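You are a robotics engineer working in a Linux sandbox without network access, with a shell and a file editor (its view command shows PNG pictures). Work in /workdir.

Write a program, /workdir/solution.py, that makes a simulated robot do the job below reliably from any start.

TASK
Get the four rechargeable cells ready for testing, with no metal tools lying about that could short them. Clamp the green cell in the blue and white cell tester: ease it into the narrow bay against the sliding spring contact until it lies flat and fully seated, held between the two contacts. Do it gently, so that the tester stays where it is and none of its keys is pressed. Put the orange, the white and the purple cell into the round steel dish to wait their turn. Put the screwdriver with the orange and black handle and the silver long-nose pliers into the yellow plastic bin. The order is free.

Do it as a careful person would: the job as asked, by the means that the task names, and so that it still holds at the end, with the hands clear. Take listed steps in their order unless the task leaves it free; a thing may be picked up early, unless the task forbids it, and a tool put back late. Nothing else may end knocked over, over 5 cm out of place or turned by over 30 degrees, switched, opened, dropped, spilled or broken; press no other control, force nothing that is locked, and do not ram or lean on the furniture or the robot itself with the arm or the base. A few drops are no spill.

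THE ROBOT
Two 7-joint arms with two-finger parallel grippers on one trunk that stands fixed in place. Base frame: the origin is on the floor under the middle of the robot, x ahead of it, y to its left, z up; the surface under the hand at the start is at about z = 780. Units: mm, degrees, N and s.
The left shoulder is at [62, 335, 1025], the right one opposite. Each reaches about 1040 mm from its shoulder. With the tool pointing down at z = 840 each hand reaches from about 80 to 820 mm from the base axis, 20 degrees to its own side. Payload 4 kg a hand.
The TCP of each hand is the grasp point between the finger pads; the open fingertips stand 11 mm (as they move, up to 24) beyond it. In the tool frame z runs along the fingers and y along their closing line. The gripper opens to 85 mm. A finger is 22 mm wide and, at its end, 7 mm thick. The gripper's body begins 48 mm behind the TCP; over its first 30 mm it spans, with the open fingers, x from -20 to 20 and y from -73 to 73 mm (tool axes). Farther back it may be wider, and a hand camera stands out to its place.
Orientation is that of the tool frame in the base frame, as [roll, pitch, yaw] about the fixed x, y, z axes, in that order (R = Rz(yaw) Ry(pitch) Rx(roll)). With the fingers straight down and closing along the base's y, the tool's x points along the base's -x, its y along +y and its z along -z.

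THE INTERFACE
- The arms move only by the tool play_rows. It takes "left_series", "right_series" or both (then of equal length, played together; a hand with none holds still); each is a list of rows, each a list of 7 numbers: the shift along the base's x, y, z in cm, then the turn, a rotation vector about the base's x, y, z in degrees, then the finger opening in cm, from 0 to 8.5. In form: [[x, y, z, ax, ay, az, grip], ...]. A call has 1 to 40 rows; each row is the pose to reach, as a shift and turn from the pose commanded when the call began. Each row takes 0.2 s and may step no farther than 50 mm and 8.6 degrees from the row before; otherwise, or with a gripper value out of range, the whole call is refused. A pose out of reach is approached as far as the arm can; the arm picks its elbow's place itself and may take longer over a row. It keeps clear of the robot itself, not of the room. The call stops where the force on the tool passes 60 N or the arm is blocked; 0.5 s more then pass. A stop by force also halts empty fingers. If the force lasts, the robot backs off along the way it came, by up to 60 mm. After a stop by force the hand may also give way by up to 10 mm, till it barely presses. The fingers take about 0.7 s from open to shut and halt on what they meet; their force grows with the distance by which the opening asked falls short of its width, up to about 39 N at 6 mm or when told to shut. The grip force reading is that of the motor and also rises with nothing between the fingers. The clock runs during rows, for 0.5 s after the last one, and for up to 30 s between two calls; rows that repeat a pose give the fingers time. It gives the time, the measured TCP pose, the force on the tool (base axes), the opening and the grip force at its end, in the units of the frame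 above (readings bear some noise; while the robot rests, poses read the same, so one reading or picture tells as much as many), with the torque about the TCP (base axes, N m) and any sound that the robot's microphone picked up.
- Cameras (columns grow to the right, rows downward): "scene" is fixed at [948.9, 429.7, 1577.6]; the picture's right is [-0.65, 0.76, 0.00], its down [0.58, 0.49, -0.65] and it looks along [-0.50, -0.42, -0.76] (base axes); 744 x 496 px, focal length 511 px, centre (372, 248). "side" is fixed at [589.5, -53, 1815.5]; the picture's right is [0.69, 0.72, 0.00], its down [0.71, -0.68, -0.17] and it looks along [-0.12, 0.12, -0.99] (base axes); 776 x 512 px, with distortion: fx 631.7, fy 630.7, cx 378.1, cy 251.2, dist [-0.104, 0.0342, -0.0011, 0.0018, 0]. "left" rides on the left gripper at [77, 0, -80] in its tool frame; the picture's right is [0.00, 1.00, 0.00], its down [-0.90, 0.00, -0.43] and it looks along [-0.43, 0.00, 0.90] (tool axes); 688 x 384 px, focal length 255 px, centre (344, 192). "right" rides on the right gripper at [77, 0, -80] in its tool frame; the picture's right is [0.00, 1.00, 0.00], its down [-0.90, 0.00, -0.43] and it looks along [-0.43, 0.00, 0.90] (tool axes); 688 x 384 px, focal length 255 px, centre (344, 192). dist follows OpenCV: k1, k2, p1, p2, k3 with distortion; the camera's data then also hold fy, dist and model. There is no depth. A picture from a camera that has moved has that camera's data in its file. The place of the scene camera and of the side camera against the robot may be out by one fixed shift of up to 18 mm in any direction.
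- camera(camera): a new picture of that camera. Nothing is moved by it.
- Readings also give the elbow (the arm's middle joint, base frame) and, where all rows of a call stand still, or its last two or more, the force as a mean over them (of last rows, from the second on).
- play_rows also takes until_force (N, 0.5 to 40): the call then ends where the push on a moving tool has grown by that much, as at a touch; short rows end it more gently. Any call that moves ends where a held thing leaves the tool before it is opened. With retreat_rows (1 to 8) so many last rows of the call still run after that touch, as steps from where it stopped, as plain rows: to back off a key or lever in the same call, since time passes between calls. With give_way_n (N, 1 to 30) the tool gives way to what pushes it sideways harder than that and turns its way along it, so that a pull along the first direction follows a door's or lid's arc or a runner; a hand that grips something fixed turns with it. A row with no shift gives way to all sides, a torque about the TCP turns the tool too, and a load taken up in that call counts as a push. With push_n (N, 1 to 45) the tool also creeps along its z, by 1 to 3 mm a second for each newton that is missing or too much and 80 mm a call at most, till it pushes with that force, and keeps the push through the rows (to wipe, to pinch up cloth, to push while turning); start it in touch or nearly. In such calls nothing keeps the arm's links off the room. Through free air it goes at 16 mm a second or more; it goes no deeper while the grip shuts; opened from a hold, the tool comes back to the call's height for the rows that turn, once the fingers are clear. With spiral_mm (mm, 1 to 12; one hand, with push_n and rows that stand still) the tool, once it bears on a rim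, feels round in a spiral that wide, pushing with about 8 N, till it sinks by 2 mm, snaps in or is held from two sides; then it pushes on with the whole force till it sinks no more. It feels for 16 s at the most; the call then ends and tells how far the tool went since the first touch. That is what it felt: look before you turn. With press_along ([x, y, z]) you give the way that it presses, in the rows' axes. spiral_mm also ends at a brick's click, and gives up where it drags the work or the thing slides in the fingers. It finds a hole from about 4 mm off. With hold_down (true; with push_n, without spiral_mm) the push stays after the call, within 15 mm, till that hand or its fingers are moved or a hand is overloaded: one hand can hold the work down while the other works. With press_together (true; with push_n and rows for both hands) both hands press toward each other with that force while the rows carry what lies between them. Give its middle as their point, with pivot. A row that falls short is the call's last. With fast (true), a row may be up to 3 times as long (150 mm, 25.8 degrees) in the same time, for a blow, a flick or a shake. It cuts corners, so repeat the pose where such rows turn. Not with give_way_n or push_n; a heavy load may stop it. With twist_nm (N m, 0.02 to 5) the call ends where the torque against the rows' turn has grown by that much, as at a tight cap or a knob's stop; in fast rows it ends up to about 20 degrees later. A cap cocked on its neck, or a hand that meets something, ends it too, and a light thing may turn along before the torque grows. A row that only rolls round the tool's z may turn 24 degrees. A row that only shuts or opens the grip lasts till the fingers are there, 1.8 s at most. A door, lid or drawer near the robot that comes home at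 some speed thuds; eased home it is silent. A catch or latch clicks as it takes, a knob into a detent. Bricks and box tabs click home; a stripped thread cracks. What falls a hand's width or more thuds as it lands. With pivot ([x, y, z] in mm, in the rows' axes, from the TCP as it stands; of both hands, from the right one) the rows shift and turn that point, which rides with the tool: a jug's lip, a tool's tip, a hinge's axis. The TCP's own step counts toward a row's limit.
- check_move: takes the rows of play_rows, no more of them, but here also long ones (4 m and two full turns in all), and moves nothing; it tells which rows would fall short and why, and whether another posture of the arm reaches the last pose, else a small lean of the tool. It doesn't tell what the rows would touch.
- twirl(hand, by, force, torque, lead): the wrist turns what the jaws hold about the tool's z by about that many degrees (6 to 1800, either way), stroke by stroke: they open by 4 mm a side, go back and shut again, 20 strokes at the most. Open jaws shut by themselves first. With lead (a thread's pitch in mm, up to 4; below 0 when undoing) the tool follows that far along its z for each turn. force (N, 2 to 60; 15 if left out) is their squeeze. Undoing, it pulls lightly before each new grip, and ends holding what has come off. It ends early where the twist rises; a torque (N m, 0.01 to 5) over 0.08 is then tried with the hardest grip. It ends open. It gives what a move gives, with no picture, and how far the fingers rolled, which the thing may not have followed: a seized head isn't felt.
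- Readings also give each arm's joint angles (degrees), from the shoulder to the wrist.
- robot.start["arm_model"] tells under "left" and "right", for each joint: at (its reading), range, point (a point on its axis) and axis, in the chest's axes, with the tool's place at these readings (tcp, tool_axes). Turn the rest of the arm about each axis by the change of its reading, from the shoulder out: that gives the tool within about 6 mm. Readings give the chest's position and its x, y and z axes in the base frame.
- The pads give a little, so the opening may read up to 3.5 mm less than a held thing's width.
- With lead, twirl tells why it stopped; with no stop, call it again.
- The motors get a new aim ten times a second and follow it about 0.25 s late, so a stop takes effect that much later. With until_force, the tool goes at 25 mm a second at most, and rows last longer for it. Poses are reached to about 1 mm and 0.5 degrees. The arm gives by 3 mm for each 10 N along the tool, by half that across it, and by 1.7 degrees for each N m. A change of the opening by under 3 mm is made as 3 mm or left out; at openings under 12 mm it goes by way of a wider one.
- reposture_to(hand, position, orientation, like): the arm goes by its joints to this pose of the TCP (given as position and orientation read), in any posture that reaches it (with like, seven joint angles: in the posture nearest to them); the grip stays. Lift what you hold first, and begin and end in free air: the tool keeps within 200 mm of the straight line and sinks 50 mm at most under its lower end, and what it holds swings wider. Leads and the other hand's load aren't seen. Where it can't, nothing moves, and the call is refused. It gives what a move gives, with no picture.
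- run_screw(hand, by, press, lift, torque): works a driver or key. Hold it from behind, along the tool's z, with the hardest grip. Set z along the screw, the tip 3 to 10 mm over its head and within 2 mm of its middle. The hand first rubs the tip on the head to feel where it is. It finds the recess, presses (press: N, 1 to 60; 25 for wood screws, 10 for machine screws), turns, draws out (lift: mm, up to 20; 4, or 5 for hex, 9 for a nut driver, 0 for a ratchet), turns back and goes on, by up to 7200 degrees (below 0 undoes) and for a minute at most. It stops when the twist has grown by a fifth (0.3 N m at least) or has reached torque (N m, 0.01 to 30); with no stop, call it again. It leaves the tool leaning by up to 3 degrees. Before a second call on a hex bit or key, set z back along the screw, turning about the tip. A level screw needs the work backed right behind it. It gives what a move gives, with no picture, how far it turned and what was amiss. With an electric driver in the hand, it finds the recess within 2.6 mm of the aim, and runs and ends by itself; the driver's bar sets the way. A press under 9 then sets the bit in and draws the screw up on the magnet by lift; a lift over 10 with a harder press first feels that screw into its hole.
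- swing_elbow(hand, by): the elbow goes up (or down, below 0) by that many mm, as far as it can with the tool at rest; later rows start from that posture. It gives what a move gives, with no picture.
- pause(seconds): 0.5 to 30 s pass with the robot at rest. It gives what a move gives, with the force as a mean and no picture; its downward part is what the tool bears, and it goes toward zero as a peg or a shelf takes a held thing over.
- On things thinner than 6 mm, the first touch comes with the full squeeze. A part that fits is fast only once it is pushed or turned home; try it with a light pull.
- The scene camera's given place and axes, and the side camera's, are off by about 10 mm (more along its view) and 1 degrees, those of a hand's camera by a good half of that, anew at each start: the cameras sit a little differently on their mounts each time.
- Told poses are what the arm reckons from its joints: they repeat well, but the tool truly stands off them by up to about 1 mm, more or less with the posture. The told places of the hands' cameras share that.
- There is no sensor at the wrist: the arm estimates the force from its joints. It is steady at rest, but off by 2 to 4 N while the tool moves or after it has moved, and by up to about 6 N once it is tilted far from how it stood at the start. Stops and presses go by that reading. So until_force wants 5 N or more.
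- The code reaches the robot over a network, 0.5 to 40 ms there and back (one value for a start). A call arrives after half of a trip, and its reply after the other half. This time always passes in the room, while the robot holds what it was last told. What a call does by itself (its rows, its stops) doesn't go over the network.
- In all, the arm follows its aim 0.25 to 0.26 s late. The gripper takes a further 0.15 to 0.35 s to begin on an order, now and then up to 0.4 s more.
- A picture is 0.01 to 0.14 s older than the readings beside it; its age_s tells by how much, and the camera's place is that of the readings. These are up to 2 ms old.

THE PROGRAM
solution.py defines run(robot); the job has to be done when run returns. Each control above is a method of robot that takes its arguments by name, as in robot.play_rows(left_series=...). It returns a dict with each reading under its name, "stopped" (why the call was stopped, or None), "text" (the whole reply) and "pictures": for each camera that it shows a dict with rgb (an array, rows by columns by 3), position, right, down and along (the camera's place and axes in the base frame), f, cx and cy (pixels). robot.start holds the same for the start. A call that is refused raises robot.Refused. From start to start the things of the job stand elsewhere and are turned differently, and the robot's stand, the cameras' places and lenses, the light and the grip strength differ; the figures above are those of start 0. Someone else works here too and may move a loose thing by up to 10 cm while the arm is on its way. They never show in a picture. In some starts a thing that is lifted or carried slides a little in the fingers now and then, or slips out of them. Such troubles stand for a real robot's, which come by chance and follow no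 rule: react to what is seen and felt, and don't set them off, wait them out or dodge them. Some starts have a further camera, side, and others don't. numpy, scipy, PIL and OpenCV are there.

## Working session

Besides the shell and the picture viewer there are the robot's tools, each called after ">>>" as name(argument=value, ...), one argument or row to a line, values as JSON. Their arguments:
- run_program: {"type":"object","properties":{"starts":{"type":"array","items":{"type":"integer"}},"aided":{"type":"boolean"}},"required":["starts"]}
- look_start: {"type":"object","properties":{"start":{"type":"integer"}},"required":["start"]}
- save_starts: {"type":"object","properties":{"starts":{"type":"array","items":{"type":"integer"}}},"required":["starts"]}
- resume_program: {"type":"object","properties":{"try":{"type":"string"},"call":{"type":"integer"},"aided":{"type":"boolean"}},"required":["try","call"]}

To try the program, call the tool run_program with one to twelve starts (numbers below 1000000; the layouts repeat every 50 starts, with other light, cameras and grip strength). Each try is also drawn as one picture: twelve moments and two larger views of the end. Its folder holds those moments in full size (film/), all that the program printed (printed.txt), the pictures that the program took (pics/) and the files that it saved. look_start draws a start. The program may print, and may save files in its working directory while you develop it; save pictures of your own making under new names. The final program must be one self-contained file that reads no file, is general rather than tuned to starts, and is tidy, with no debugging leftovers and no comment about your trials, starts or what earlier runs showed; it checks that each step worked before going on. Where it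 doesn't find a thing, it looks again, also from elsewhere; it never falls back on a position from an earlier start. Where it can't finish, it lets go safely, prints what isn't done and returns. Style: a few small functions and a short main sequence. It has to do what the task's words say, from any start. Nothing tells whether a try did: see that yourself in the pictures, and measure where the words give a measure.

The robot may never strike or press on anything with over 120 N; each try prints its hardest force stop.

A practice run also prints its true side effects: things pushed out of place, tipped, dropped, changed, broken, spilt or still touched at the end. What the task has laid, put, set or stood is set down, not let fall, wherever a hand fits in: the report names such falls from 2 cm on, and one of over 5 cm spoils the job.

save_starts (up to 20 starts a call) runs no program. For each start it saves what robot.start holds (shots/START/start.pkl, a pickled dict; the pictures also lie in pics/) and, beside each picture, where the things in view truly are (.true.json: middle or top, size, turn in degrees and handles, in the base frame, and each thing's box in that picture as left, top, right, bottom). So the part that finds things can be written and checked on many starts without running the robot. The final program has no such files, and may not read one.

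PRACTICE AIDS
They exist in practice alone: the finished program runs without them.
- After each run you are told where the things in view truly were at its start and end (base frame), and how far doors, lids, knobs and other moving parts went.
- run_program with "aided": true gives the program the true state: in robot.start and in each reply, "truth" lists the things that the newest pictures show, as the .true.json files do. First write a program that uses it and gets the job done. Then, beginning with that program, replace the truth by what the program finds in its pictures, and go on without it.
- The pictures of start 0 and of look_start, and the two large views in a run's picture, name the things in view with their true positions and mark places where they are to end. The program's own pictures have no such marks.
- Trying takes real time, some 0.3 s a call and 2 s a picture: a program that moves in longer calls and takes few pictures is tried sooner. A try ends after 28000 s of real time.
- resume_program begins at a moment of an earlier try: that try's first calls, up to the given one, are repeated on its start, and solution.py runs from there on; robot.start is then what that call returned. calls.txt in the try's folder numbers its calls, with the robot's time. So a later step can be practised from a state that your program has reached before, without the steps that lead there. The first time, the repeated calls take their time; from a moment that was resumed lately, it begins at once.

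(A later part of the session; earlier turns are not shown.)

View /workdir/view/a.jpg

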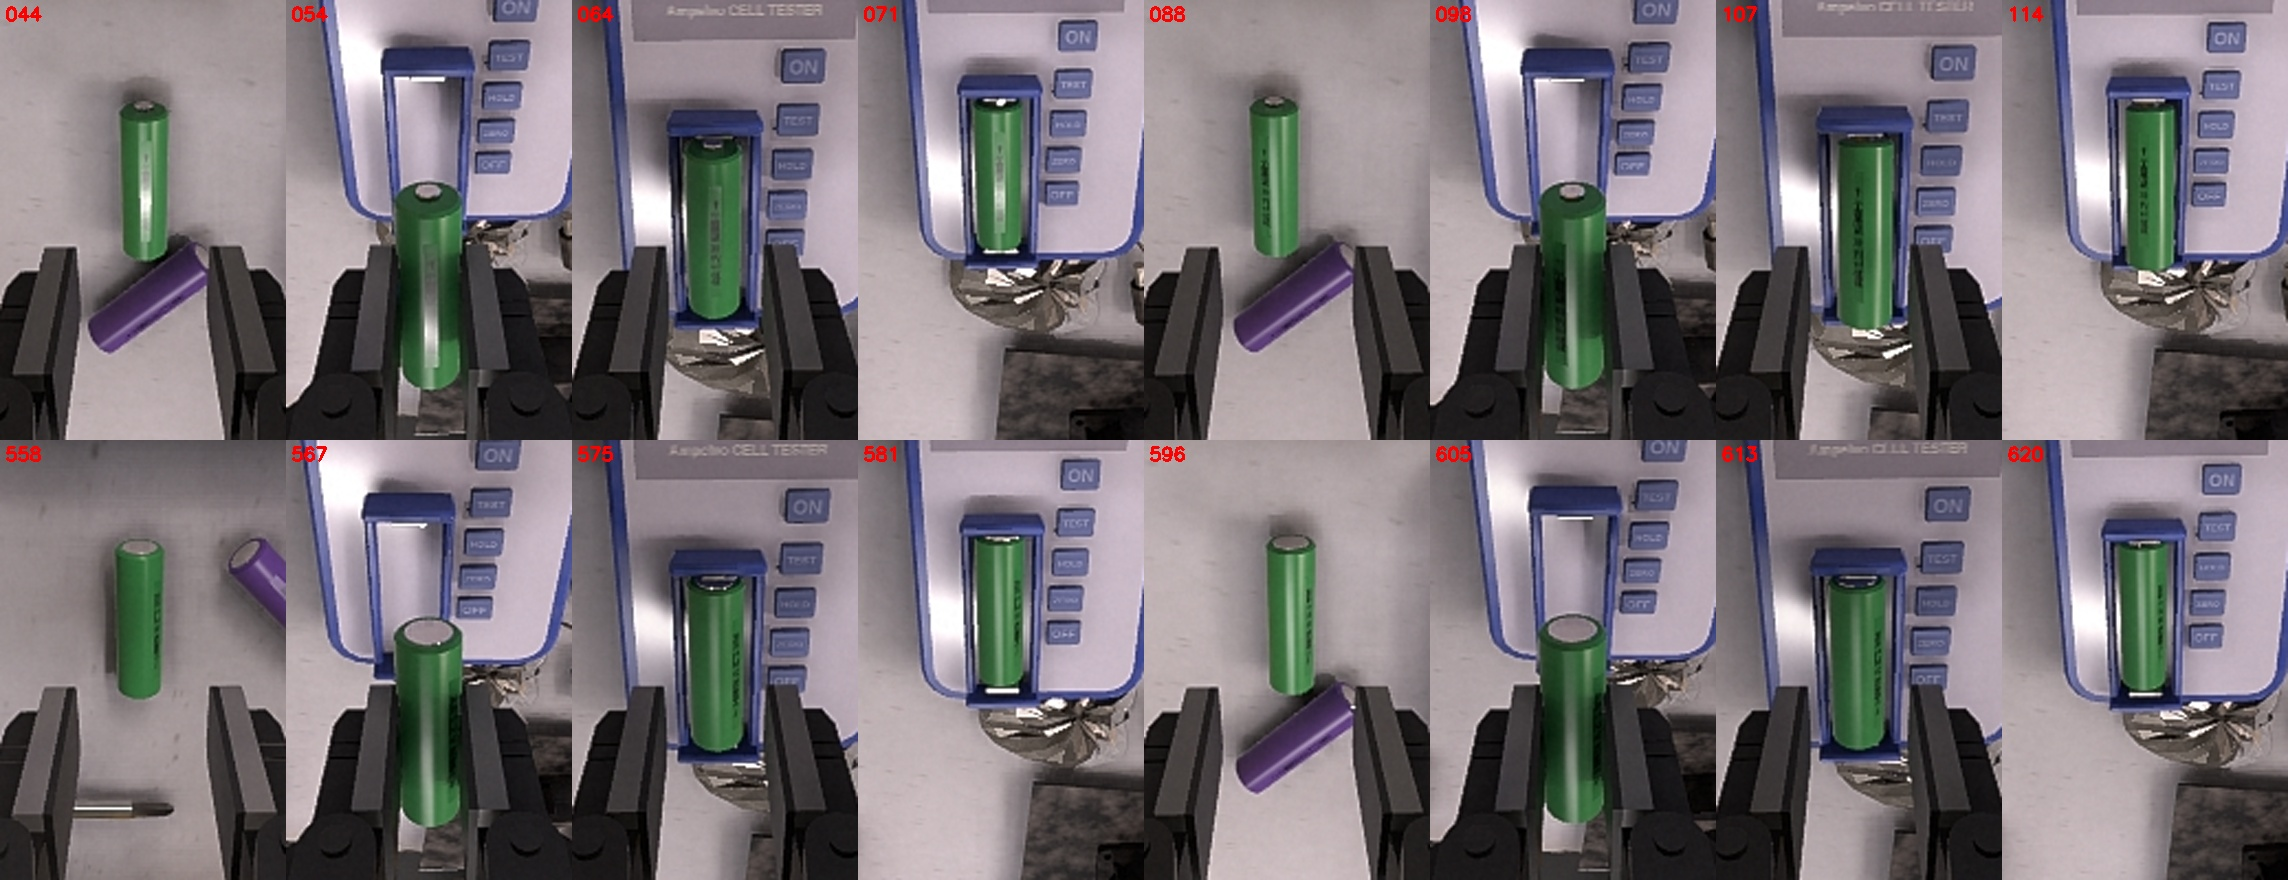

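```bash
cd /workdir; sed -n 405,470p runs/016_start20/log.txt | grep -v "SPOT \(bin\|dish\|purple\|orange\|white\|screw\|pliers\)\|rise/move\|park/swing" | cut -c1-170; echo ...; grep -n "slid in" -B12 -A45 runs/016_start20/log.txt | grep -v "SPOT \(bin\|dish\|purple\|orange\|white\|screw\|pliers\)\|rise/move\|park/swing" | cut -c1-170
```

```text
LOOK 60 transfer/pick_up/lift/look
    FIT gauge [-2.3 -0.1  0.2] 0.61
   579.8 right seat/approach/travel/swing [ 418.8 -206.7  990.2] gap 13.5 F [ 0.8  1.1 -0.1] j7 -8.7  
LOOK 61 seat/approach/confirm/look
    FIT gauge [-2.4 -0.1  0.1] 0.62
    SPOT tester 0.96 [ 415.9 -207.5  780. ] 11.3 err [-0.1  0.5  0. ] 0.8  
   585.1 right seat/approach/lower/move [ 419.3 -206.8  873.9] gap 13.5 F [1.  1.  1.8] j7 -9.5  
LOOK 62 seat/approach/confirm/look
    FIT gauge [-2.4 -0.2  0.1] 0.59
    SPOT tester 0.97 [ 415.9 -207.4  780. ] 11.3 err [0.  0.6 0. ] 0.8  
   585.9 right transfer/transfer/seat/move [ 418.3 -206.8  860.5] gap 13.5 F [0.1 0.8 1.5] j7 -9.8  
   587.5 right transfer/seat/lower/move [ 419.  -206.9  834.2] gap 13.5 F [ 1.2 -0.1  1.1] j7 -9.9  
   588.6 right transfer/transfer/seat/move [ 421.5 -206.2  834.3] gap 13.5 F [0.9 0.3 0.3] j7 -9.9  
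   590.1 right transfer/transfer/seat/move [ 419.5 -206.5  832.9] gap 13.5 F [ 0.4  0.1 -1.3] j7 -11.0  
   591.6 right transfer/transfer/seat/move [ 417.  -207.1  830.8] gap 13.5 F [ 1.5  0.1 -1.9] j7 -13.1  
   593.1 right seat/release/set_grip/move [ 417.  -207.2  830.9] gap 22.8 F [ 1.2  0.5 -1.4] j7 -12.6  
   594.2 right transfer/transfer/seat/move [ 417.2 -207.5  856.1] gap 22.8 F [ 1.9  0.4 -2.9] j7 -12.0  
   595.9 right seat/press/set_grip/move [ 417.2 -207.5  855.9] gap 0.0 F [ 2.1  0.2 -2.7] j7 -12.5  
   596.6 right transfer/seat/press/move [ 415.9 -207.5  851.3] gap 0.0 F [ 1.8  0.1 -0.8] j7 -12.6  
   598.7 right transfer/seat/press/move [ 416.  -207.3  843.7] gap 0.0 F [-2.4 -2.  23.6] j7 -12.7  
   599.8 right transfer/seat/press/move [ 415.9 -207.6  876.7] gap 0.0 F [0.5 1.2 0. ] j7 -12.1  
   601.9 right seat/press/set_grip/move [ 416.  -207.3  876.5] gap 85.2 F [1.  1.7 0.4] j7 -11.9  
   608.8 right seat/check_seat/travel/swing [ 416.  -207.7  990.1] gap 85.2 F [ 0.9 -1.  -0.1] j7 -88.5  
   614.7 right check_seat/travel/lower/move [ 415.3 -207.5  854.9] gap 85.2 F [0.7 1.4 0.7] j7 -87.6  
LOOK 63 transfer/seat/check_seat/look
   625.6 right seat/check_seat/travel/swing [ 416.  -207.5  990.5] gap 85.2 F [0.4 0.6 0.5] j7 66.1  
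   631.5 right check_seat/travel/lower/move [ 415.7 -206.8  854.7] gap 85.2 F [-0.7 -0.1  0.5] j7 56.5  
LOOK 64 transfer/seat/check_seat/look
    SPOT tester 0.89 [ 417.6 -207.4  780. ] 10.9 err [ 0.6 -0.5  0. ] 0.4  
    FIT seat [-0.2  0.4  5.2  0.1 13.1] 0.92
    SPOT green cell 0.75 [ 416.  -202.5  798. ] -1.28 err [-0.8  4.8 -5. ] -16.3 BAD  
   634.4 right seat/press/set_grip/move [ 415.9 -206.9  855.1] gap 0.0 F [-0.7 -0.2  0.6] j7 56.6  
   637.5 right transfer/seat/press/move [ 417.4 -207.1  851.3] gap 0.0 F [ 1.4  0.1 -0.5] j7 -4.3  
   639.6 right transfer/seat/press/move [ 417.9 -207.   843.4] gap 0.0 F [-2.6 -1.2 22.8] j7 -3.9  
   640.7 right transfer/seat/press/move [ 417.4 -207.5  876.3] gap 0.0 F [ 1.  -0.4 -1.6] j7 -4.7  
   643.0 right seat/press/set_grip/move [ 417.6 -207.6  876.5] gap 85.2 F [ 1.1 -0.4 -1.5] j7 -4.7  
   650.1 right seat/check_seat/travel/swing [ 417.5 -207.4  989.9] gap 85.2 F [0.9 0.5 0.7] j7 -88.1  
   656.0 right check_seat/travel/lower/move [ 417.7 -207.5  854.8] gap 85.2 F [ 0.3 -1.1  1.7] j7 -86.4  
LOOK 65 transfer/seat/check_seat/look
   666.9 right seat/check_seat/travel/swing [ 417.6 -206.9  989.7] gap 85.2 F [0.2 0.8 0.9] j7 65.7  
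   672.8 right check_seat/travel/lower/move [ 417.3 -207.1  855.2] gap 85.2 F [0.5 1.2 1.4] j7 56.3  
LOOK 66 transfer/seat/check_seat/look
    SPOT tester 0.90 [ 417.8 -207.3  780. ] 10.9 err [ 0.7 -0.4  0. ] 0.4  
    FIT seat [-0.4  0.   5.3  0.3 13.2] 0.91
    SPOT green cell 0.77 [ 415.7 -202.6  798. ] -0.87 err [-1.1  4.8 -5. ] -15.9 BAD  
    GRASP left 3.8 [-0.  0. 30.] [ 0. -0.  0.] 14
    GRASP right 2.1 [ 0. -0. 30.] [  0.  -0. 180.] 14
   681.8 right transfer/pick_up/travel/swing [ 416.  -202.5  989.4] gap 85.2 F [ 0.2 -1.  -0.4] j7 -26.6  
   683.7 right transfer/pick_up/set_grip/move [ 415.4 -202.5  990.1] gap 30.3 F [ 0.  -1.3 -0.5] j7 -26.5  
LOOK 67 transfer/pick_up/confirm/look
    SPOT tester 0.92 [ 417.4 -207.3  780. ] 11.0 err [ 0.3 -0.3  0. ] 0.5  
    SPOT green cell 0.00   
PRINT green cell: the green cell is not where it was
   692.1 left scan/overlook/travel/swing [347.2 122.7 989.9] gap 85.2 F [0.7 0.1 2.7] j7 -91.9  
   693.0 left overlook/travel/lower/move [346.8 122.8 980.5] gap 85.2 F [0.9 0.1 1.7] j7 -92.9  
...
836-   1267.2 right transfer/transfer/pick_up/move [ 421.6 -195.2  868.6] gap 30.3 F [ 1.2 -0.7 -3. ] j7 107.1  
837-   1269.3 right transfer/pick_up/lower/move [ 421.2 -195.   827.9] gap 30.3 F [ 1.6 -1.  -0.2] j7 103.1  
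838-   1271.2 right transfer/pick_up/set_grip/move [ 421.2 -194.7  828.6] gap 14.4 F [ 1.4 -0.1  1.5] j7 103.1  
839-   1272.6 right transfer/pick_up/lift/move [ 421.  -194.7  872.8] gap 14.4 F [-0.3 -0.6 -0.8] j7 107.7  
840-   1273.5 right transfer/pick_up/lift/move [ 453.  -194.7  897.7] gap 14.4 F [ 0.   0.5 -1.5] j7 112.8  
842-LOOK 134 transfer/pick_up/lift/look
843-    FIT gauge [-0.95  0.42  1.34] 0.72
844-   1282.2 right seat/approach/travel/swing [ 425.2 -198.   990. ] gap 14.1 F [ 1.2  1.5 -0.3] j7 -15.5  
845-LOOK 135 seat/approach/confirm/look
846-    FIT gauge [10.4  0.3 -9.8] 0.91
847-    SPOT tester 0.97 [ 422.9 -198.6  780. ] 5.1 err [-0.   0.4  0. ] 0.6  
848:PRINT green cell: it has slid in the fingers
849-   1283.7 right seat/approach/travel/swing [ 435.1 -197.9  990.3] gap 14.1 F [ 0.4  0.3 -0.9] j7 -14.2  
850-LOOK 136 seat/approach/confirm/look
851-    FIT gauge [ 0.17  0.2  -1.11] 0.89
852-    SPOT tester 0.94 [ 422.9 -199.   780. ] 5.1 err [-0.1  0.   0. ] 0.6  
853-   1289.1 right seat/approach/lower/move [ 434.9 -197.8  871.4] gap 14.1 F [ 1.2 -0.1 -1.2] j7 -13.6  
854-LOOK 137 seat/approach/confirm/look
855-    FIT gauge [-0.21  0.21  0.01] 0.88
856-    SPOT tester 0.97 [ 423.1 -198.8  780. ] 5.3 err [0.1 0.2 0. ] 0.8  
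857-   1290.0 right transfer/transfer/seat/move [ 435.4 -197.1  857.8] gap 14.1 F [ 0.7  1.2 -1.8] j7 -13.1  
858-   1291.7 right transfer/seat/lower/move [ 435.2 -197.8  837.9] gap 14.1 F [1.6 0.  0. ] j7 -12.9 stopped in row 3 (right hand): the force on the tool changed by as m
859-PRINT green cell: it met the edge of the bay
862-   1294.8 right seat/approach/travel/swing [ 435.1 -198.   990. ] gap 14.1 F [ 1.3  0.5 -1.8] j7 -13.4  
863-LOOK 138 seat/approach/confirm/look
864-    FIT gauge [ 0.24  0.24 -0.63] 0.88
865-    SPOT tester 0.91 [ 423.1 -198.9  780. ] 5.1 err [0.1 0.1 0. ] 0.6  
866-   1300.3 right seat/approach/lower/move [ 435.1 -197.5  871.5] gap 14.1 F [ 3.3  0.5 -1.2] j7 -12.8  
867-LOOK 139 seat/approach/confirm/look
868-    FIT gauge [-0.28  0.19  0.17] 0.89
869-    SPOT tester 0.97 [ 423.  -198.7  780. ] 5.3 err [-0.   0.3  0. ] 0.8  
870-   1301.1 right transfer/transfer/seat/move [ 435.1 -197.9  856.8] gap 14.1 F [ 1.5 -0.5  0. ] j7 -12.8  
871-   1302.9 right transfer/seat/lower/move [ 435.3 -197.7  837.8] gap 14.1 F [ 0.8 -1.1  0.3] j7 -12.7 stopped in row 3 (right hand): the force on the tool changed by a
872-PRINT green cell: it met the edge of the bay
875-   1313.6 right transfer/put_back/travel/swing [ 412.4 -193.2  990.1] gap 14.1 F [0.7 0.8 0.8] j7 137.6  
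876-   1320.8 right transfer/put_back/lower/move [ 412.  -193.3  829.4] gap 14.1 F [0.8 2.3 1.2] j7 120.6 stopped in row 17 (right hand): the force on the tool changed by
877-   1322.5 right put_back/release/set_grip/move [ 412.6 -193.8  829.4] gap 21.6 F [0.9 2.6 0.7] j7 120.7  
881-   1336.5 left recheck/overlook/travel/swing [328.3 165.4 995. ] gap 85.2 F [0.3 1.1 1.4] j7 74.6  
882-LOOK 140 run/recheck/overlook/look
883-   1344.6 left recheck/overlook/travel/swing [285.5 108.7 995.2] gap 85.2 F [1.6 0.4 1.5] j7 -72.3  
884-LOOK 141 run/recheck/overlook/look
888-   1355.1 left recheck/overlook/travel/swing [549.8 155.7 990.4] gap 85.2 F [-0.2  0.2 -0.1] j7 57.8  
889-   1358.7 left overlook/travel/lower/move [549.6 155.4 912.3] gap 85.2 F [0.3 1.  0.9] j7 59.8  
890-LOOK 142 run/recheck/overlook/look
892-   1366.3 left recheck/overlook/travel/swing [522.9  89.7 989.6] gap 85.2 F [1.  0.1 1.9] j7 -59.0  
893-   1369.9 left overlook/travel/lower/move [523.3  89.7 911.9] gap 85.2 F [ 1.6 -0.3  2.1] j7 -61.6  
```

```bash
cd /workdir; grep -n "JOB screwdriver" -A75 runs/016_start19/log.txt | grep -v "SPOT \(dish\|purple\|orange\|white\|green\|tester\)\|park/swing" | cut -c1-200 | head -75
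```

```text
96:JOB screwdriver
97-    GRASP left 8.0 [ 0.  -0.  28.5] [  0.  -0. 180.] 32
98-    PLACE left 7.2 [-54.9   0.    3.5] 20.0
99-    GRASP right 8.0 [ 0.  -0.  28.5] [  0.  -0. 180.] 32
100-    PLACE right 7.2 [-54.9   0.    3.5] 20.0
101-   191.3 left transfer/pick_up/travel/swing [474.4  68.7 989.6] gap 85.1 F [0.8 0.  0.2] j7 -21.0  
102-   193.2 left transfer/pick_up/set_grip/move [474.4  68.8 989.7] gap 48.0 F [0.8 0.1 0.3] j7 -21.1  
103-LOOK 22 transfer/pick_up/confirm/look
104-    SPOT bin 0.72 [335.4 214.  780. ] 0.35 err [ 0.4 -1.   0. ] 0.3  
110-    SPOT screwdriver 0.87 [473.7  70.6 780. ] -9.9 err [0.7 0.6 0. ] 0.1  
111-    SPOT pliers 0.00   
112-   201.2 left transfer/pick_up/lower/move [473.3  71.  858.4] gap 48.0 F [ 0.2 -1.8  1.9] j7 -22.3  
113-LOOK 23 transfer/pick_up/confirm/look
114-    SPOT bin 0.66 [334.4 214.5 780. ] 0.19 err [-0.6 -0.5  0. ] 0.2  
120-    SPOT screwdriver 0.78 [472.5  70.6 780. ] -9.4 err [-0.4  0.5  0. ] 0.6  
121-    SPOT pliers 0.00   
122-   204.1 left transfer/transfer/pick_up/move [472.3  71.1 848.2] gap 48.0 F [ 0.2 -1.2  0.4] j7 -22.8  
123-   206.2 left transfer/pick_up/lower/move [472.4  70.9 808.5] gap 48.0 F [1.5 0.  1.4] j7 -22.8  
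124-   208.0 left transfer/pick_up/set_grip/move [472.3  70.6 808.8] gap 33.7 F [ 1.  -0.2  1.3] j7 -22.7  
125-   209.3 left transfer/pick_up/lift/move [472.4  71.1 853.8] gap 33.7 F [ 1.3  0.9 -0.5] j7 -22.7  
126-   210.2 left transfer/pick_up/lift/move [472.1  58.2 878.8] gap 33.7 F [ 0.8 -1.1 -1.3] j7 -24.0  
127-   211.3 left pick_up/lift/rise/move [472.5  57.9 908.7] gap 33.7 F [ 0.3 -0.4 -0.6] j7 -24.0  
128-   212.4 left pick_up/lift/rise/move [472.   58.3 990.3] gap 33.7 F [ 0.4  0.2 -1.2] j7 -24.0  
129-LOOK 24 transfer/pick_up/lift/look
130-    FIT gauge [0.3 0.7 5.6] 0.76
131-    PLACE left 6.6 [-54.9  -6.1   3.5] 20.0
132-   215.8 left put_away/approach/travel/swing [279.3 209.6 990.1] gap 33.7 F [ 0.8 -1.   0.1] j7 -39.9  
133-LOOK 25 put_away/approach/confirm/look
134-    FIT gauge [-0.46  0.17  0.26] 0.74
135-    SPOT bin 0.72 [334.7 215.9 780. ] 0.13 err [-0.3  0.9  0. ] 0.1  
137-    SPOT pliers 0.71 [342.9 215.8 783.5] -18.6 err [-1.6 -0.6  0. ] -0.0  
138-   219.3 left put_away/approach/lower/move [279.  210.7 944.5] gap 33.7 F [ 0.5 -0.8  0.9] j7 -43.1  
139-LOOK 26 put_away/approach/confirm/look
140-    FIT gauge [ 0.41 -0.12 -0.16] 0.69
141-    SPOT bin 0.88 [334.6 215.7 780. ] 0.21 err [-0.4  0.7  0. ] 0.2  
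143-    SPOT pliers 0.67 [343.2 214.8 783.5] -18.9 err [-1.  -1.5  0. ] -0.3  
144-   225.2 left transfer/put_away/lower/move [279.8 211.1 837.5] gap 33.7 F [-0.6 -1.1 -0.2] j7 -88.1  OOR
145-PRINT screwdriver: the hand met something
146-    PLACE left 6.6 [-54.9  -6.1   3.5] 20.0
147-   226.7 left travel/swing/rise/move [279.8 210.9 868. ] gap 33.7 F [-0.5 -0.2 -0.8] j7 -72.5  
148-   228.5 left travel/swing/rise/move [279.7 210.4 990.7] gap 33.7 F [ 0.6 -1.6 -1.8] j7 -27.5  
149-   230.4 left put_away/approach/travel/swing [279.5 210.6 990.1] gap 33.7 F [ 0.4 -0.1 -0.7] j7 -39.2  
150-LOOK 27 put_away/approach/confirm/look
151-    FIT gauge [-0.29  0.01  0.24] 0.73
152-    SPOT bin 0.70 [334.9 216.1 780. ] 0.21 err [-0.1  1.1  0. ] 0.2  
154-    SPOT pliers 0.72 [342.6 216.4 783.5] -18.6 err [-2.  -0.1  0. ] -0.0  
155-   233.9 left put_away/approach/lower/move [279.1 210.7 944.5] gap 33.7 F [-0.4 -0.7  0.3] j7 -42.6  
156-LOOK 28 put_away/approach/confirm/look
157-    FIT gauge [ 0.68 -0.38  0.03] 0.71
158-    SPOT bin 0.88 [334.9 215.6 780. ] 0.21 err [-0.1  0.6  0. ] 0.2  
160-    SPOT pliers 0.68 [343.6 214.7 783.5] -18.9 err [-0.6 -1.4  0. ] -0.3  
161-   239.7 left transfer/put_away/lower/move [280.1 210.1 837.8] gap 33.7 F [-0.5 -0.8  0.4] j7 -98.1  OOR
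162-PRINT screwdriver: the hand met something
163-    PLACE left 6.4 [-54.9  -6.1   3.5] 20.0
164-   241.5 left travel/swing/rise/move [279.5 210.8 868.1] gap 33.7 F [ 1.1 -1.4 -0.1] j7 -81.8  
165-   243.5 left travel/swing/rise/move [279.6 210.5 990.3] gap 33.7 F [-0.7 -0.1 -0.9] j7 -74.3  
166-PRINT screwdriver: the arm cannot go there (it found no way there; nothing moved)
167-    PLACE left 6.4 [-54.9  -6.1   3.5] 20.0
168-PRINT screwdriver: the arm cannot go there (it found no way there; nothing moved)
169-    PLACE left 6.4 [-54.9  -6.1   3.5] 20.0
170-PRINT screwdriver: the arm cannot go there (it found no way there; nothing moved)
171-    PLACE left 6.4 [-54.9  -6.1   3.5] 20.0
--
403:JOB screwdriver
404-    GRASP left 7.2 [ 2.1 -0.  28.4] [  0.  -9. 180.] 32
405-    PLACE left 7.0 [54.9 18.4  3.5] -150.0
406-    GRASP right 7.7 [-0.   0.  28.5] [ 0. -0.  0.] 32
407-    PLACE right 6.5 [-54.9   0.    3.5] -20.0
408-   563.5 left travel/swing/rise/move [520.1 180.6 990.5] gap 85.1 F [ 0.  -1.  -1.3] j7 -62.3  
409-   566.4 left transfer/pick_up/travel/swing [477.   64.9 990.1] gap 85.1 F [ 0.4  2.2 -0.7] j7 -20.7  
410-   568.3 left transfer/pick_up/set_grip/move [477.1  65.  990.1] gap 48.0 F [ 0.4  2.2 -0.7] j7 -20.7  
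411-LOOK 58 transfer/pick_up/confirm/look
412-    SPOT bin 0.73 [335.6 214.2 780. ] 0.34 err [ 0.6 -0.8  0. ] 0.3  
419-    SPOT screwdriver 0.86 [475.3  67.5 780. ] -10.6 err [-0.   0.4  0. ] 1.4  
420-    SPOT pliers 0.00   
```

```bash
cd /workdir; grep -n "JOB pliers" -A400 runs/016_start11/log.txt | grep  "SPOT pliers\|PRINT\|JOB\|pick_up/set_grip\|lift/move\|put_away/lower\|GRASP\|LOOK.*\(confirm\|put_away\)" | cut -c1-160 | head -120
```

```text
61:JOB pliers
62-    GRASP left 7.2 [-4.8  0.  24.3] [  0.   5. 180.] 17
64-    GRASP right -1.8 [-83.8 -29.1  25.1] [   0.   20. -172.] 7
68-   165.2 left transfer/pick_up/set_grip/move [740.3 195.6 990.1] gap 32.8 F [-1.3  0.8  0. ] j7 -33.3  
69-LOOK 18 transfer/pick_up/confirm/look
70-    SPOT pliers 0.00   
71-PRINT pliers: the pliers is not where it was
83-    SPOT pliers 0.69 [788.6 189.8 780. ] 24.3 err [-0.6 -1.8  0.5] -0.1  
84-    GRASP left 5.7 [-4.8  0.  24.3] [ 0. -5.  0.] 17
86-    GRASP right -1.8 [-83.8 -29.1  25.1] [   0.   20. -172.] 7
90-   211.9 left transfer/pick_up/set_grip/move [740.1 197.6 990.1] gap 32.8 F [0.7 0.9 0.2] j7 142.5  
91-LOOK 23 transfer/pick_up/confirm/look
92-    SPOT pliers 0.72 [788.8 190.8 780. ] 25.0 err [-0.  -1.   0.5] 0.6  
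94-LOOK 24 transfer/pick_up/confirm/look
95-    SPOT pliers 0.77 [788.3 190.2 780. ] 24.9 err [-0.6 -1.4  0.5] 0.5  
98-   223.1 left transfer/pick_up/set_grip/move [784.1 188.5 805.9] gap 16.4 F [0.4 2.1 2.6] j7 140.6  
99-   224.5 left transfer/pick_up/lift/move [780.1 189.2 849.8] gap 0.0 F [-0.6  0.4 -0.9] j7 140.9 stopped in row 4 (left hand): the held thing left the tool; 
100-   226.0 left transfer/pick_up/lift/move [743.3  85.4 874.7] gap 0.0 F [-0.6  1.4 -1.4] j7 132.0  
105-PRINT pliers: it has slipped from the fingers
106-    GRASP left 5.2 [-4.8  0.  24.3] [  0.   5. 180.] 17
108-    GRASP right -1.8 [-83.8 -29.1  25.1] [   0.   20. -172.] 7
111-   244.2 left transfer/pick_up/set_grip/move [740.2 197.7 989.8] gap 32.8 F [-2.   0.1 -0.8] j7 -34.4  
112-LOOK 25 transfer/pick_up/confirm/look
113-    SPOT pliers 0.00   
114-PRINT pliers: the pliers is not where it was
124-    SPOT pliers 0.67 [787.6 192.3 780. ] 27.6 err [-2.5 -1.7  0.5] 0.2  
125-    GRASP left 4.9 [-57.   22.6  23.8] [  0.  -0. 158.] 7
127-    GRASP right -1.8 [-83.8  29.1  25.1] [  0.  20. 172.] 7
131-   283.5 left transfer/pick_up/set_grip/move [715.9 188.3 989.8] gap 22.8 F [-1.4  1.6  0.2] j7 -16.0  
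132-LOOK 30 transfer/pick_up/confirm/look
133-    SPOT pliers 0.00   
134-PRINT pliers: the pliers is not where it was
144-    SPOT pliers 0.64 [786.7 185.  780. ] 24.1 err [-6.6 -7.8  0.5] -3.3 BAD  
145-    GRASP left 4.9 [-57.  -22.6  23.8] [ 0. -0. 22.] 7
147-    GRASP right -0.82 [-64.3 -25.5  25.1] [   0.   20. -158.] 7
151-   325.9 left transfer/pick_up/set_grip/move [706.3 151.9 989.9] gap 22.8 F [ 0.1  2.  -0.6] j7 119.6  
152-LOOK 35 transfer/pick_up/confirm/look
153-    SPOT pliers 0.74 [787.9 193.1 780. ] 27.3 err [-1.8 -1.1  0.5] -0.1 JUMP 8 
154-PRINT pliers: the pliers has moved
155-    GRASP left 4.9 [-57.  -22.6  23.8] [   0.   -0. -158.] 7
157-    GRASP right -1.8 [-83.8 -29.1  25.1] [   0.   20. -172.] 7
160-   340.0 left transfer/pick_up/set_grip/move [708.3 157.6 990.4] gap 22.8 F [-2.1  1.4 -0.5] j7 -62.0  
161-LOOK 36 transfer/pick_up/confirm/look
162-    SPOT pliers 0.00   
163-PRINT pliers: the pliers is not where it was
177-    SPOT pliers 0.61 [787.5 192.8 780. ] 27.5 err [-2.3 -1.2  0.5] 0.1  
178-    GRASP left 4.4 [-8.7  0.  24.9] [  0.  15. 180.] 17
180-    GRASP right -1.8 [-83.8 -29.1  25.1] [   0.   20. -172.] 7
184-   383.9 left transfer/pick_up/set_grip/move [779.4 188.9 989.9] gap 32.8 F [ 0.   0.5 -0.1] j7 -37.4  
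185-LOOK 41 transfer/pick_up/confirm/look
186-    SPOT pliers 0.00   
187-PRINT pliers: the pliers is not where it was
199-    SPOT pliers 0.67 [788.7 194.1 780. ] 27.6 err [-0.6 -0.6  0.5] 0.2  
200-    GRASP left 4.0 [-76.   28.   23.8] [  0.   0. 172.] 7
202-    GRASP right -1.8 [-83.8 -29.1  25.1] [   0.   20. -172.] 7
206-   428.3 left transfer/pick_up/set_grip/move [708.8 183.7 990.4] gap 22.8 F [1.3 2.3 0.5] j7 -30.8  
207-LOOK 46 transfer/pick_up/confirm/look
208-    SPOT pliers 0.00   
209-PRINT pliers: the pliers is not where it was
210-JOB screwdriver
211-    GRASP left 4.8 [ 0.  -5.8 31. ] [-20.  -0. 180.] 32
213-    GRASP right 4.8 [ 0.  -5.8 31. ] [-20.  -0. 180.] 32
216-   436.4 left transfer/pick_up/set_grip/move [435.8 -14.2 990.1] gap 48.0 F [ 0.  -0.2 -0.8] j7 -44.4  
217-LOOK 47 transfer/pick_up/confirm/look
226-LOOK 48 transfer/pick_up/confirm/look
236-   449.6 left transfer/pick_up/set_grip/move [434.1 -13.8 810.9] gap 34.0 F [-1.   1.4 -1.5] j7 -47.6  
237-   450.9 left transfer/pick_up/lift/move [434.  -13.6 856.2] gap 34.0 F [ 0.5  0.  -1.8] j7 -47.0  
238-   452.0 left transfer/pick_up/lift/move [433.7 -58.6 880.9] gap 34.0 F [-0.9 -1.3 -2.3] j7 -48.8  
245-LOOK 50 put_away/approach/confirm/look
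250-LOOK 51 put_away/approach/confirm/look
254-   467.1 left transfer/put_away/lower/move [276.9 120.1 817.1] gap 33.6 F [0.7 0.4 0.6] j7 -62.9 stopped in row 14 (left hand): the force on the tool change
259-LOOK 52 transfer/transfer/put_away/look
261-JOB white cell
262-    GRASP left 7.8 [ 1.1  0.  27.5] [0. 3. 0.] 14
264-    GRASP right 8.0 [-0.   0.  27.5] [ 0. -0.  0.] 14
268-   486.5 right transfer/pick_up/set_grip/move [ 600.1 -151.1  990. ] gap 30.0 F [ 1.  -2.2  0. ] j7 -12.4  
269-LOOK 53 transfer/pick_up/confirm/look
274-LOOK 54 transfer/pick_up/confirm/look
280-   498.4 right transfer/pick_up/set_grip/move [ 599.4 -150.2  808.1] gap 14.4 F [ 0.3 -0.3 -0.2] j7 -10.3  
281-   499.7 right transfer/pick_up/lift/move [ 599.5 -149.9  852.8] gap 14.4 F [-0.4 -0.1 -0.4] j7 -11.1  
282-   500.6 right transfer/pick_up/lift/move [ 599.2 -150.1  877.4] gap 14.4 F [-0.4 -1.2 -1.3] j7 -11.4  
289-LOOK 56 put_away/approach/confirm/look
293-LOOK 57 put_away/approach/confirm/look
296-   518.4 right transfer/put_away/lower/move [538.4 122.1 821.6] gap 14.0 F [-0.7 -0.4  1. ] j7 87.2  
301-LOOK 58 transfer/transfer/put_away/look
303-JOB purple cell
304-    GRASP left 8.0 [-0.   0.  27.5] [ 0. -0.  0.] 14
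306-    GRASP right 8.0 [ 0.  -0.  27.5] [  0.  -0. 180.] 14
309-   536.7 right transfer/pick_up/set_grip/move [ 425.5 -107.8  990. ] gap 30.0 F [ 0.5 -0.9  0.2] j7 -8.5  
310-LOOK 59 transfer/pick_up/confirm/look
316-LOOK 60 transfer/pick_up/confirm/look
323-   547.8 right transfer/pick_up/set_grip/move [ 425.8 -107.8  807.4] gap 14.4 F [-0.1  0.2  0.9] j7 -11.6  
324-   549.1 right transfer/pick_up/lift/move [ 425.8 -108.   852.4] gap 14.4 F [-0.1 -0.3 -0.4] j7 -10.5  
325-   550.0 right transfer/pick_up/lift/move [ 426.1 -107.8  877.9] gap 14.4 F [-0.6  0.1 -0.4] j7 -10.0  
332-LOOK 62 put_away/approach/confirm/look
337-LOOK 63 put_away/approach/confirm/look
341-   567.3 right transfer/put_away/lower/move [601.7 100.8 822.6] gap 14.0 F [ 0.3 -1.   1.1] j7 -82.2  
346-LOOK 64 transfer/transfer/put_away/look
348-JOB orange cell
349-    GRASP left 8.0 [-0.   0.  27.5] [ 0. -0.  0.] 14
351-    GRASP right 8.0 [-0.   0.  27.5] [ 0. -0.  0.] 14
355-   589.7 left transfer/pick_up/set_grip/move [ 241.7 -139.7  989.8] gap 30.4 F [-0.5  0.8  0.6] j7 -34.5  
356-LOOK 65 transfer/pick_up/confirm/look
361-LOOK 66 transfer/pick_up/confirm/look
367-   601.3 left transfer/pick_up/set_grip/move [ 241.7 -138.3  807.2] gap 14.0 F [-1.4  0.1 -0.5] j7 -30.7  
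368-   602.6 left transfer/pick_up/lift/move [ 242.3 -138.7  853.2] gap 14.0 F [-0.8 -0.6 -0.9] j7 -30.6  
369-   604.0 left transfer/pick_up/lift/move [ 321.9 -139.1  877.5] gap 14.0 F [-1.1 -0.6  0.2] j7 -22.6  
376-LOOK 68 put_away/approach/confirm/look
382-LOOK 69 put_away/approach/confirm/look
387-   622.2 left transfer/put_away/lower/move [558.5  79.4 822. ] gap 14.0 F [-0.9  1.9  0.3] j7 96.4  
392-LOOK 70 transfer/transfer/put_away/look
394-JOB green cell
395-    GRASP left 8.0 [ 0.  -0.  27.5] [  0.  -0. 180.] 14
396-    GRASP right 8.0 [-0.   0.  27.5] [ 0. -0.  0.] 14
399-   641.5 right transfer/pick_up/set_grip/move [262.6 -72.4 990. ] gap 30.4 F [-0.2  0.4  0.8] j7 40.2  
400-LOOK 71 transfer/pick_up/confirm/look
406-LOOK 72 transfer/pick_up/confirm/look
413-   653.7 right transfer/pick_up/set_grip/move [263.3 -73.2 807.5] gap 14.4 F [0.6 0.  1.9] j7 23.5  
414-   655.0 right transfer/pick_up/lift/move [263.1 -73.3 852.8] gap 14.4 F [-0.1 -0.4 -1. ] j7 28.2  
415-   656.4 right transfer/pick_up/lift/move [343.8 -73.3 877.1] gap 14.4 F [-1.5 -1.3 -0.2] j7 39.6  
```

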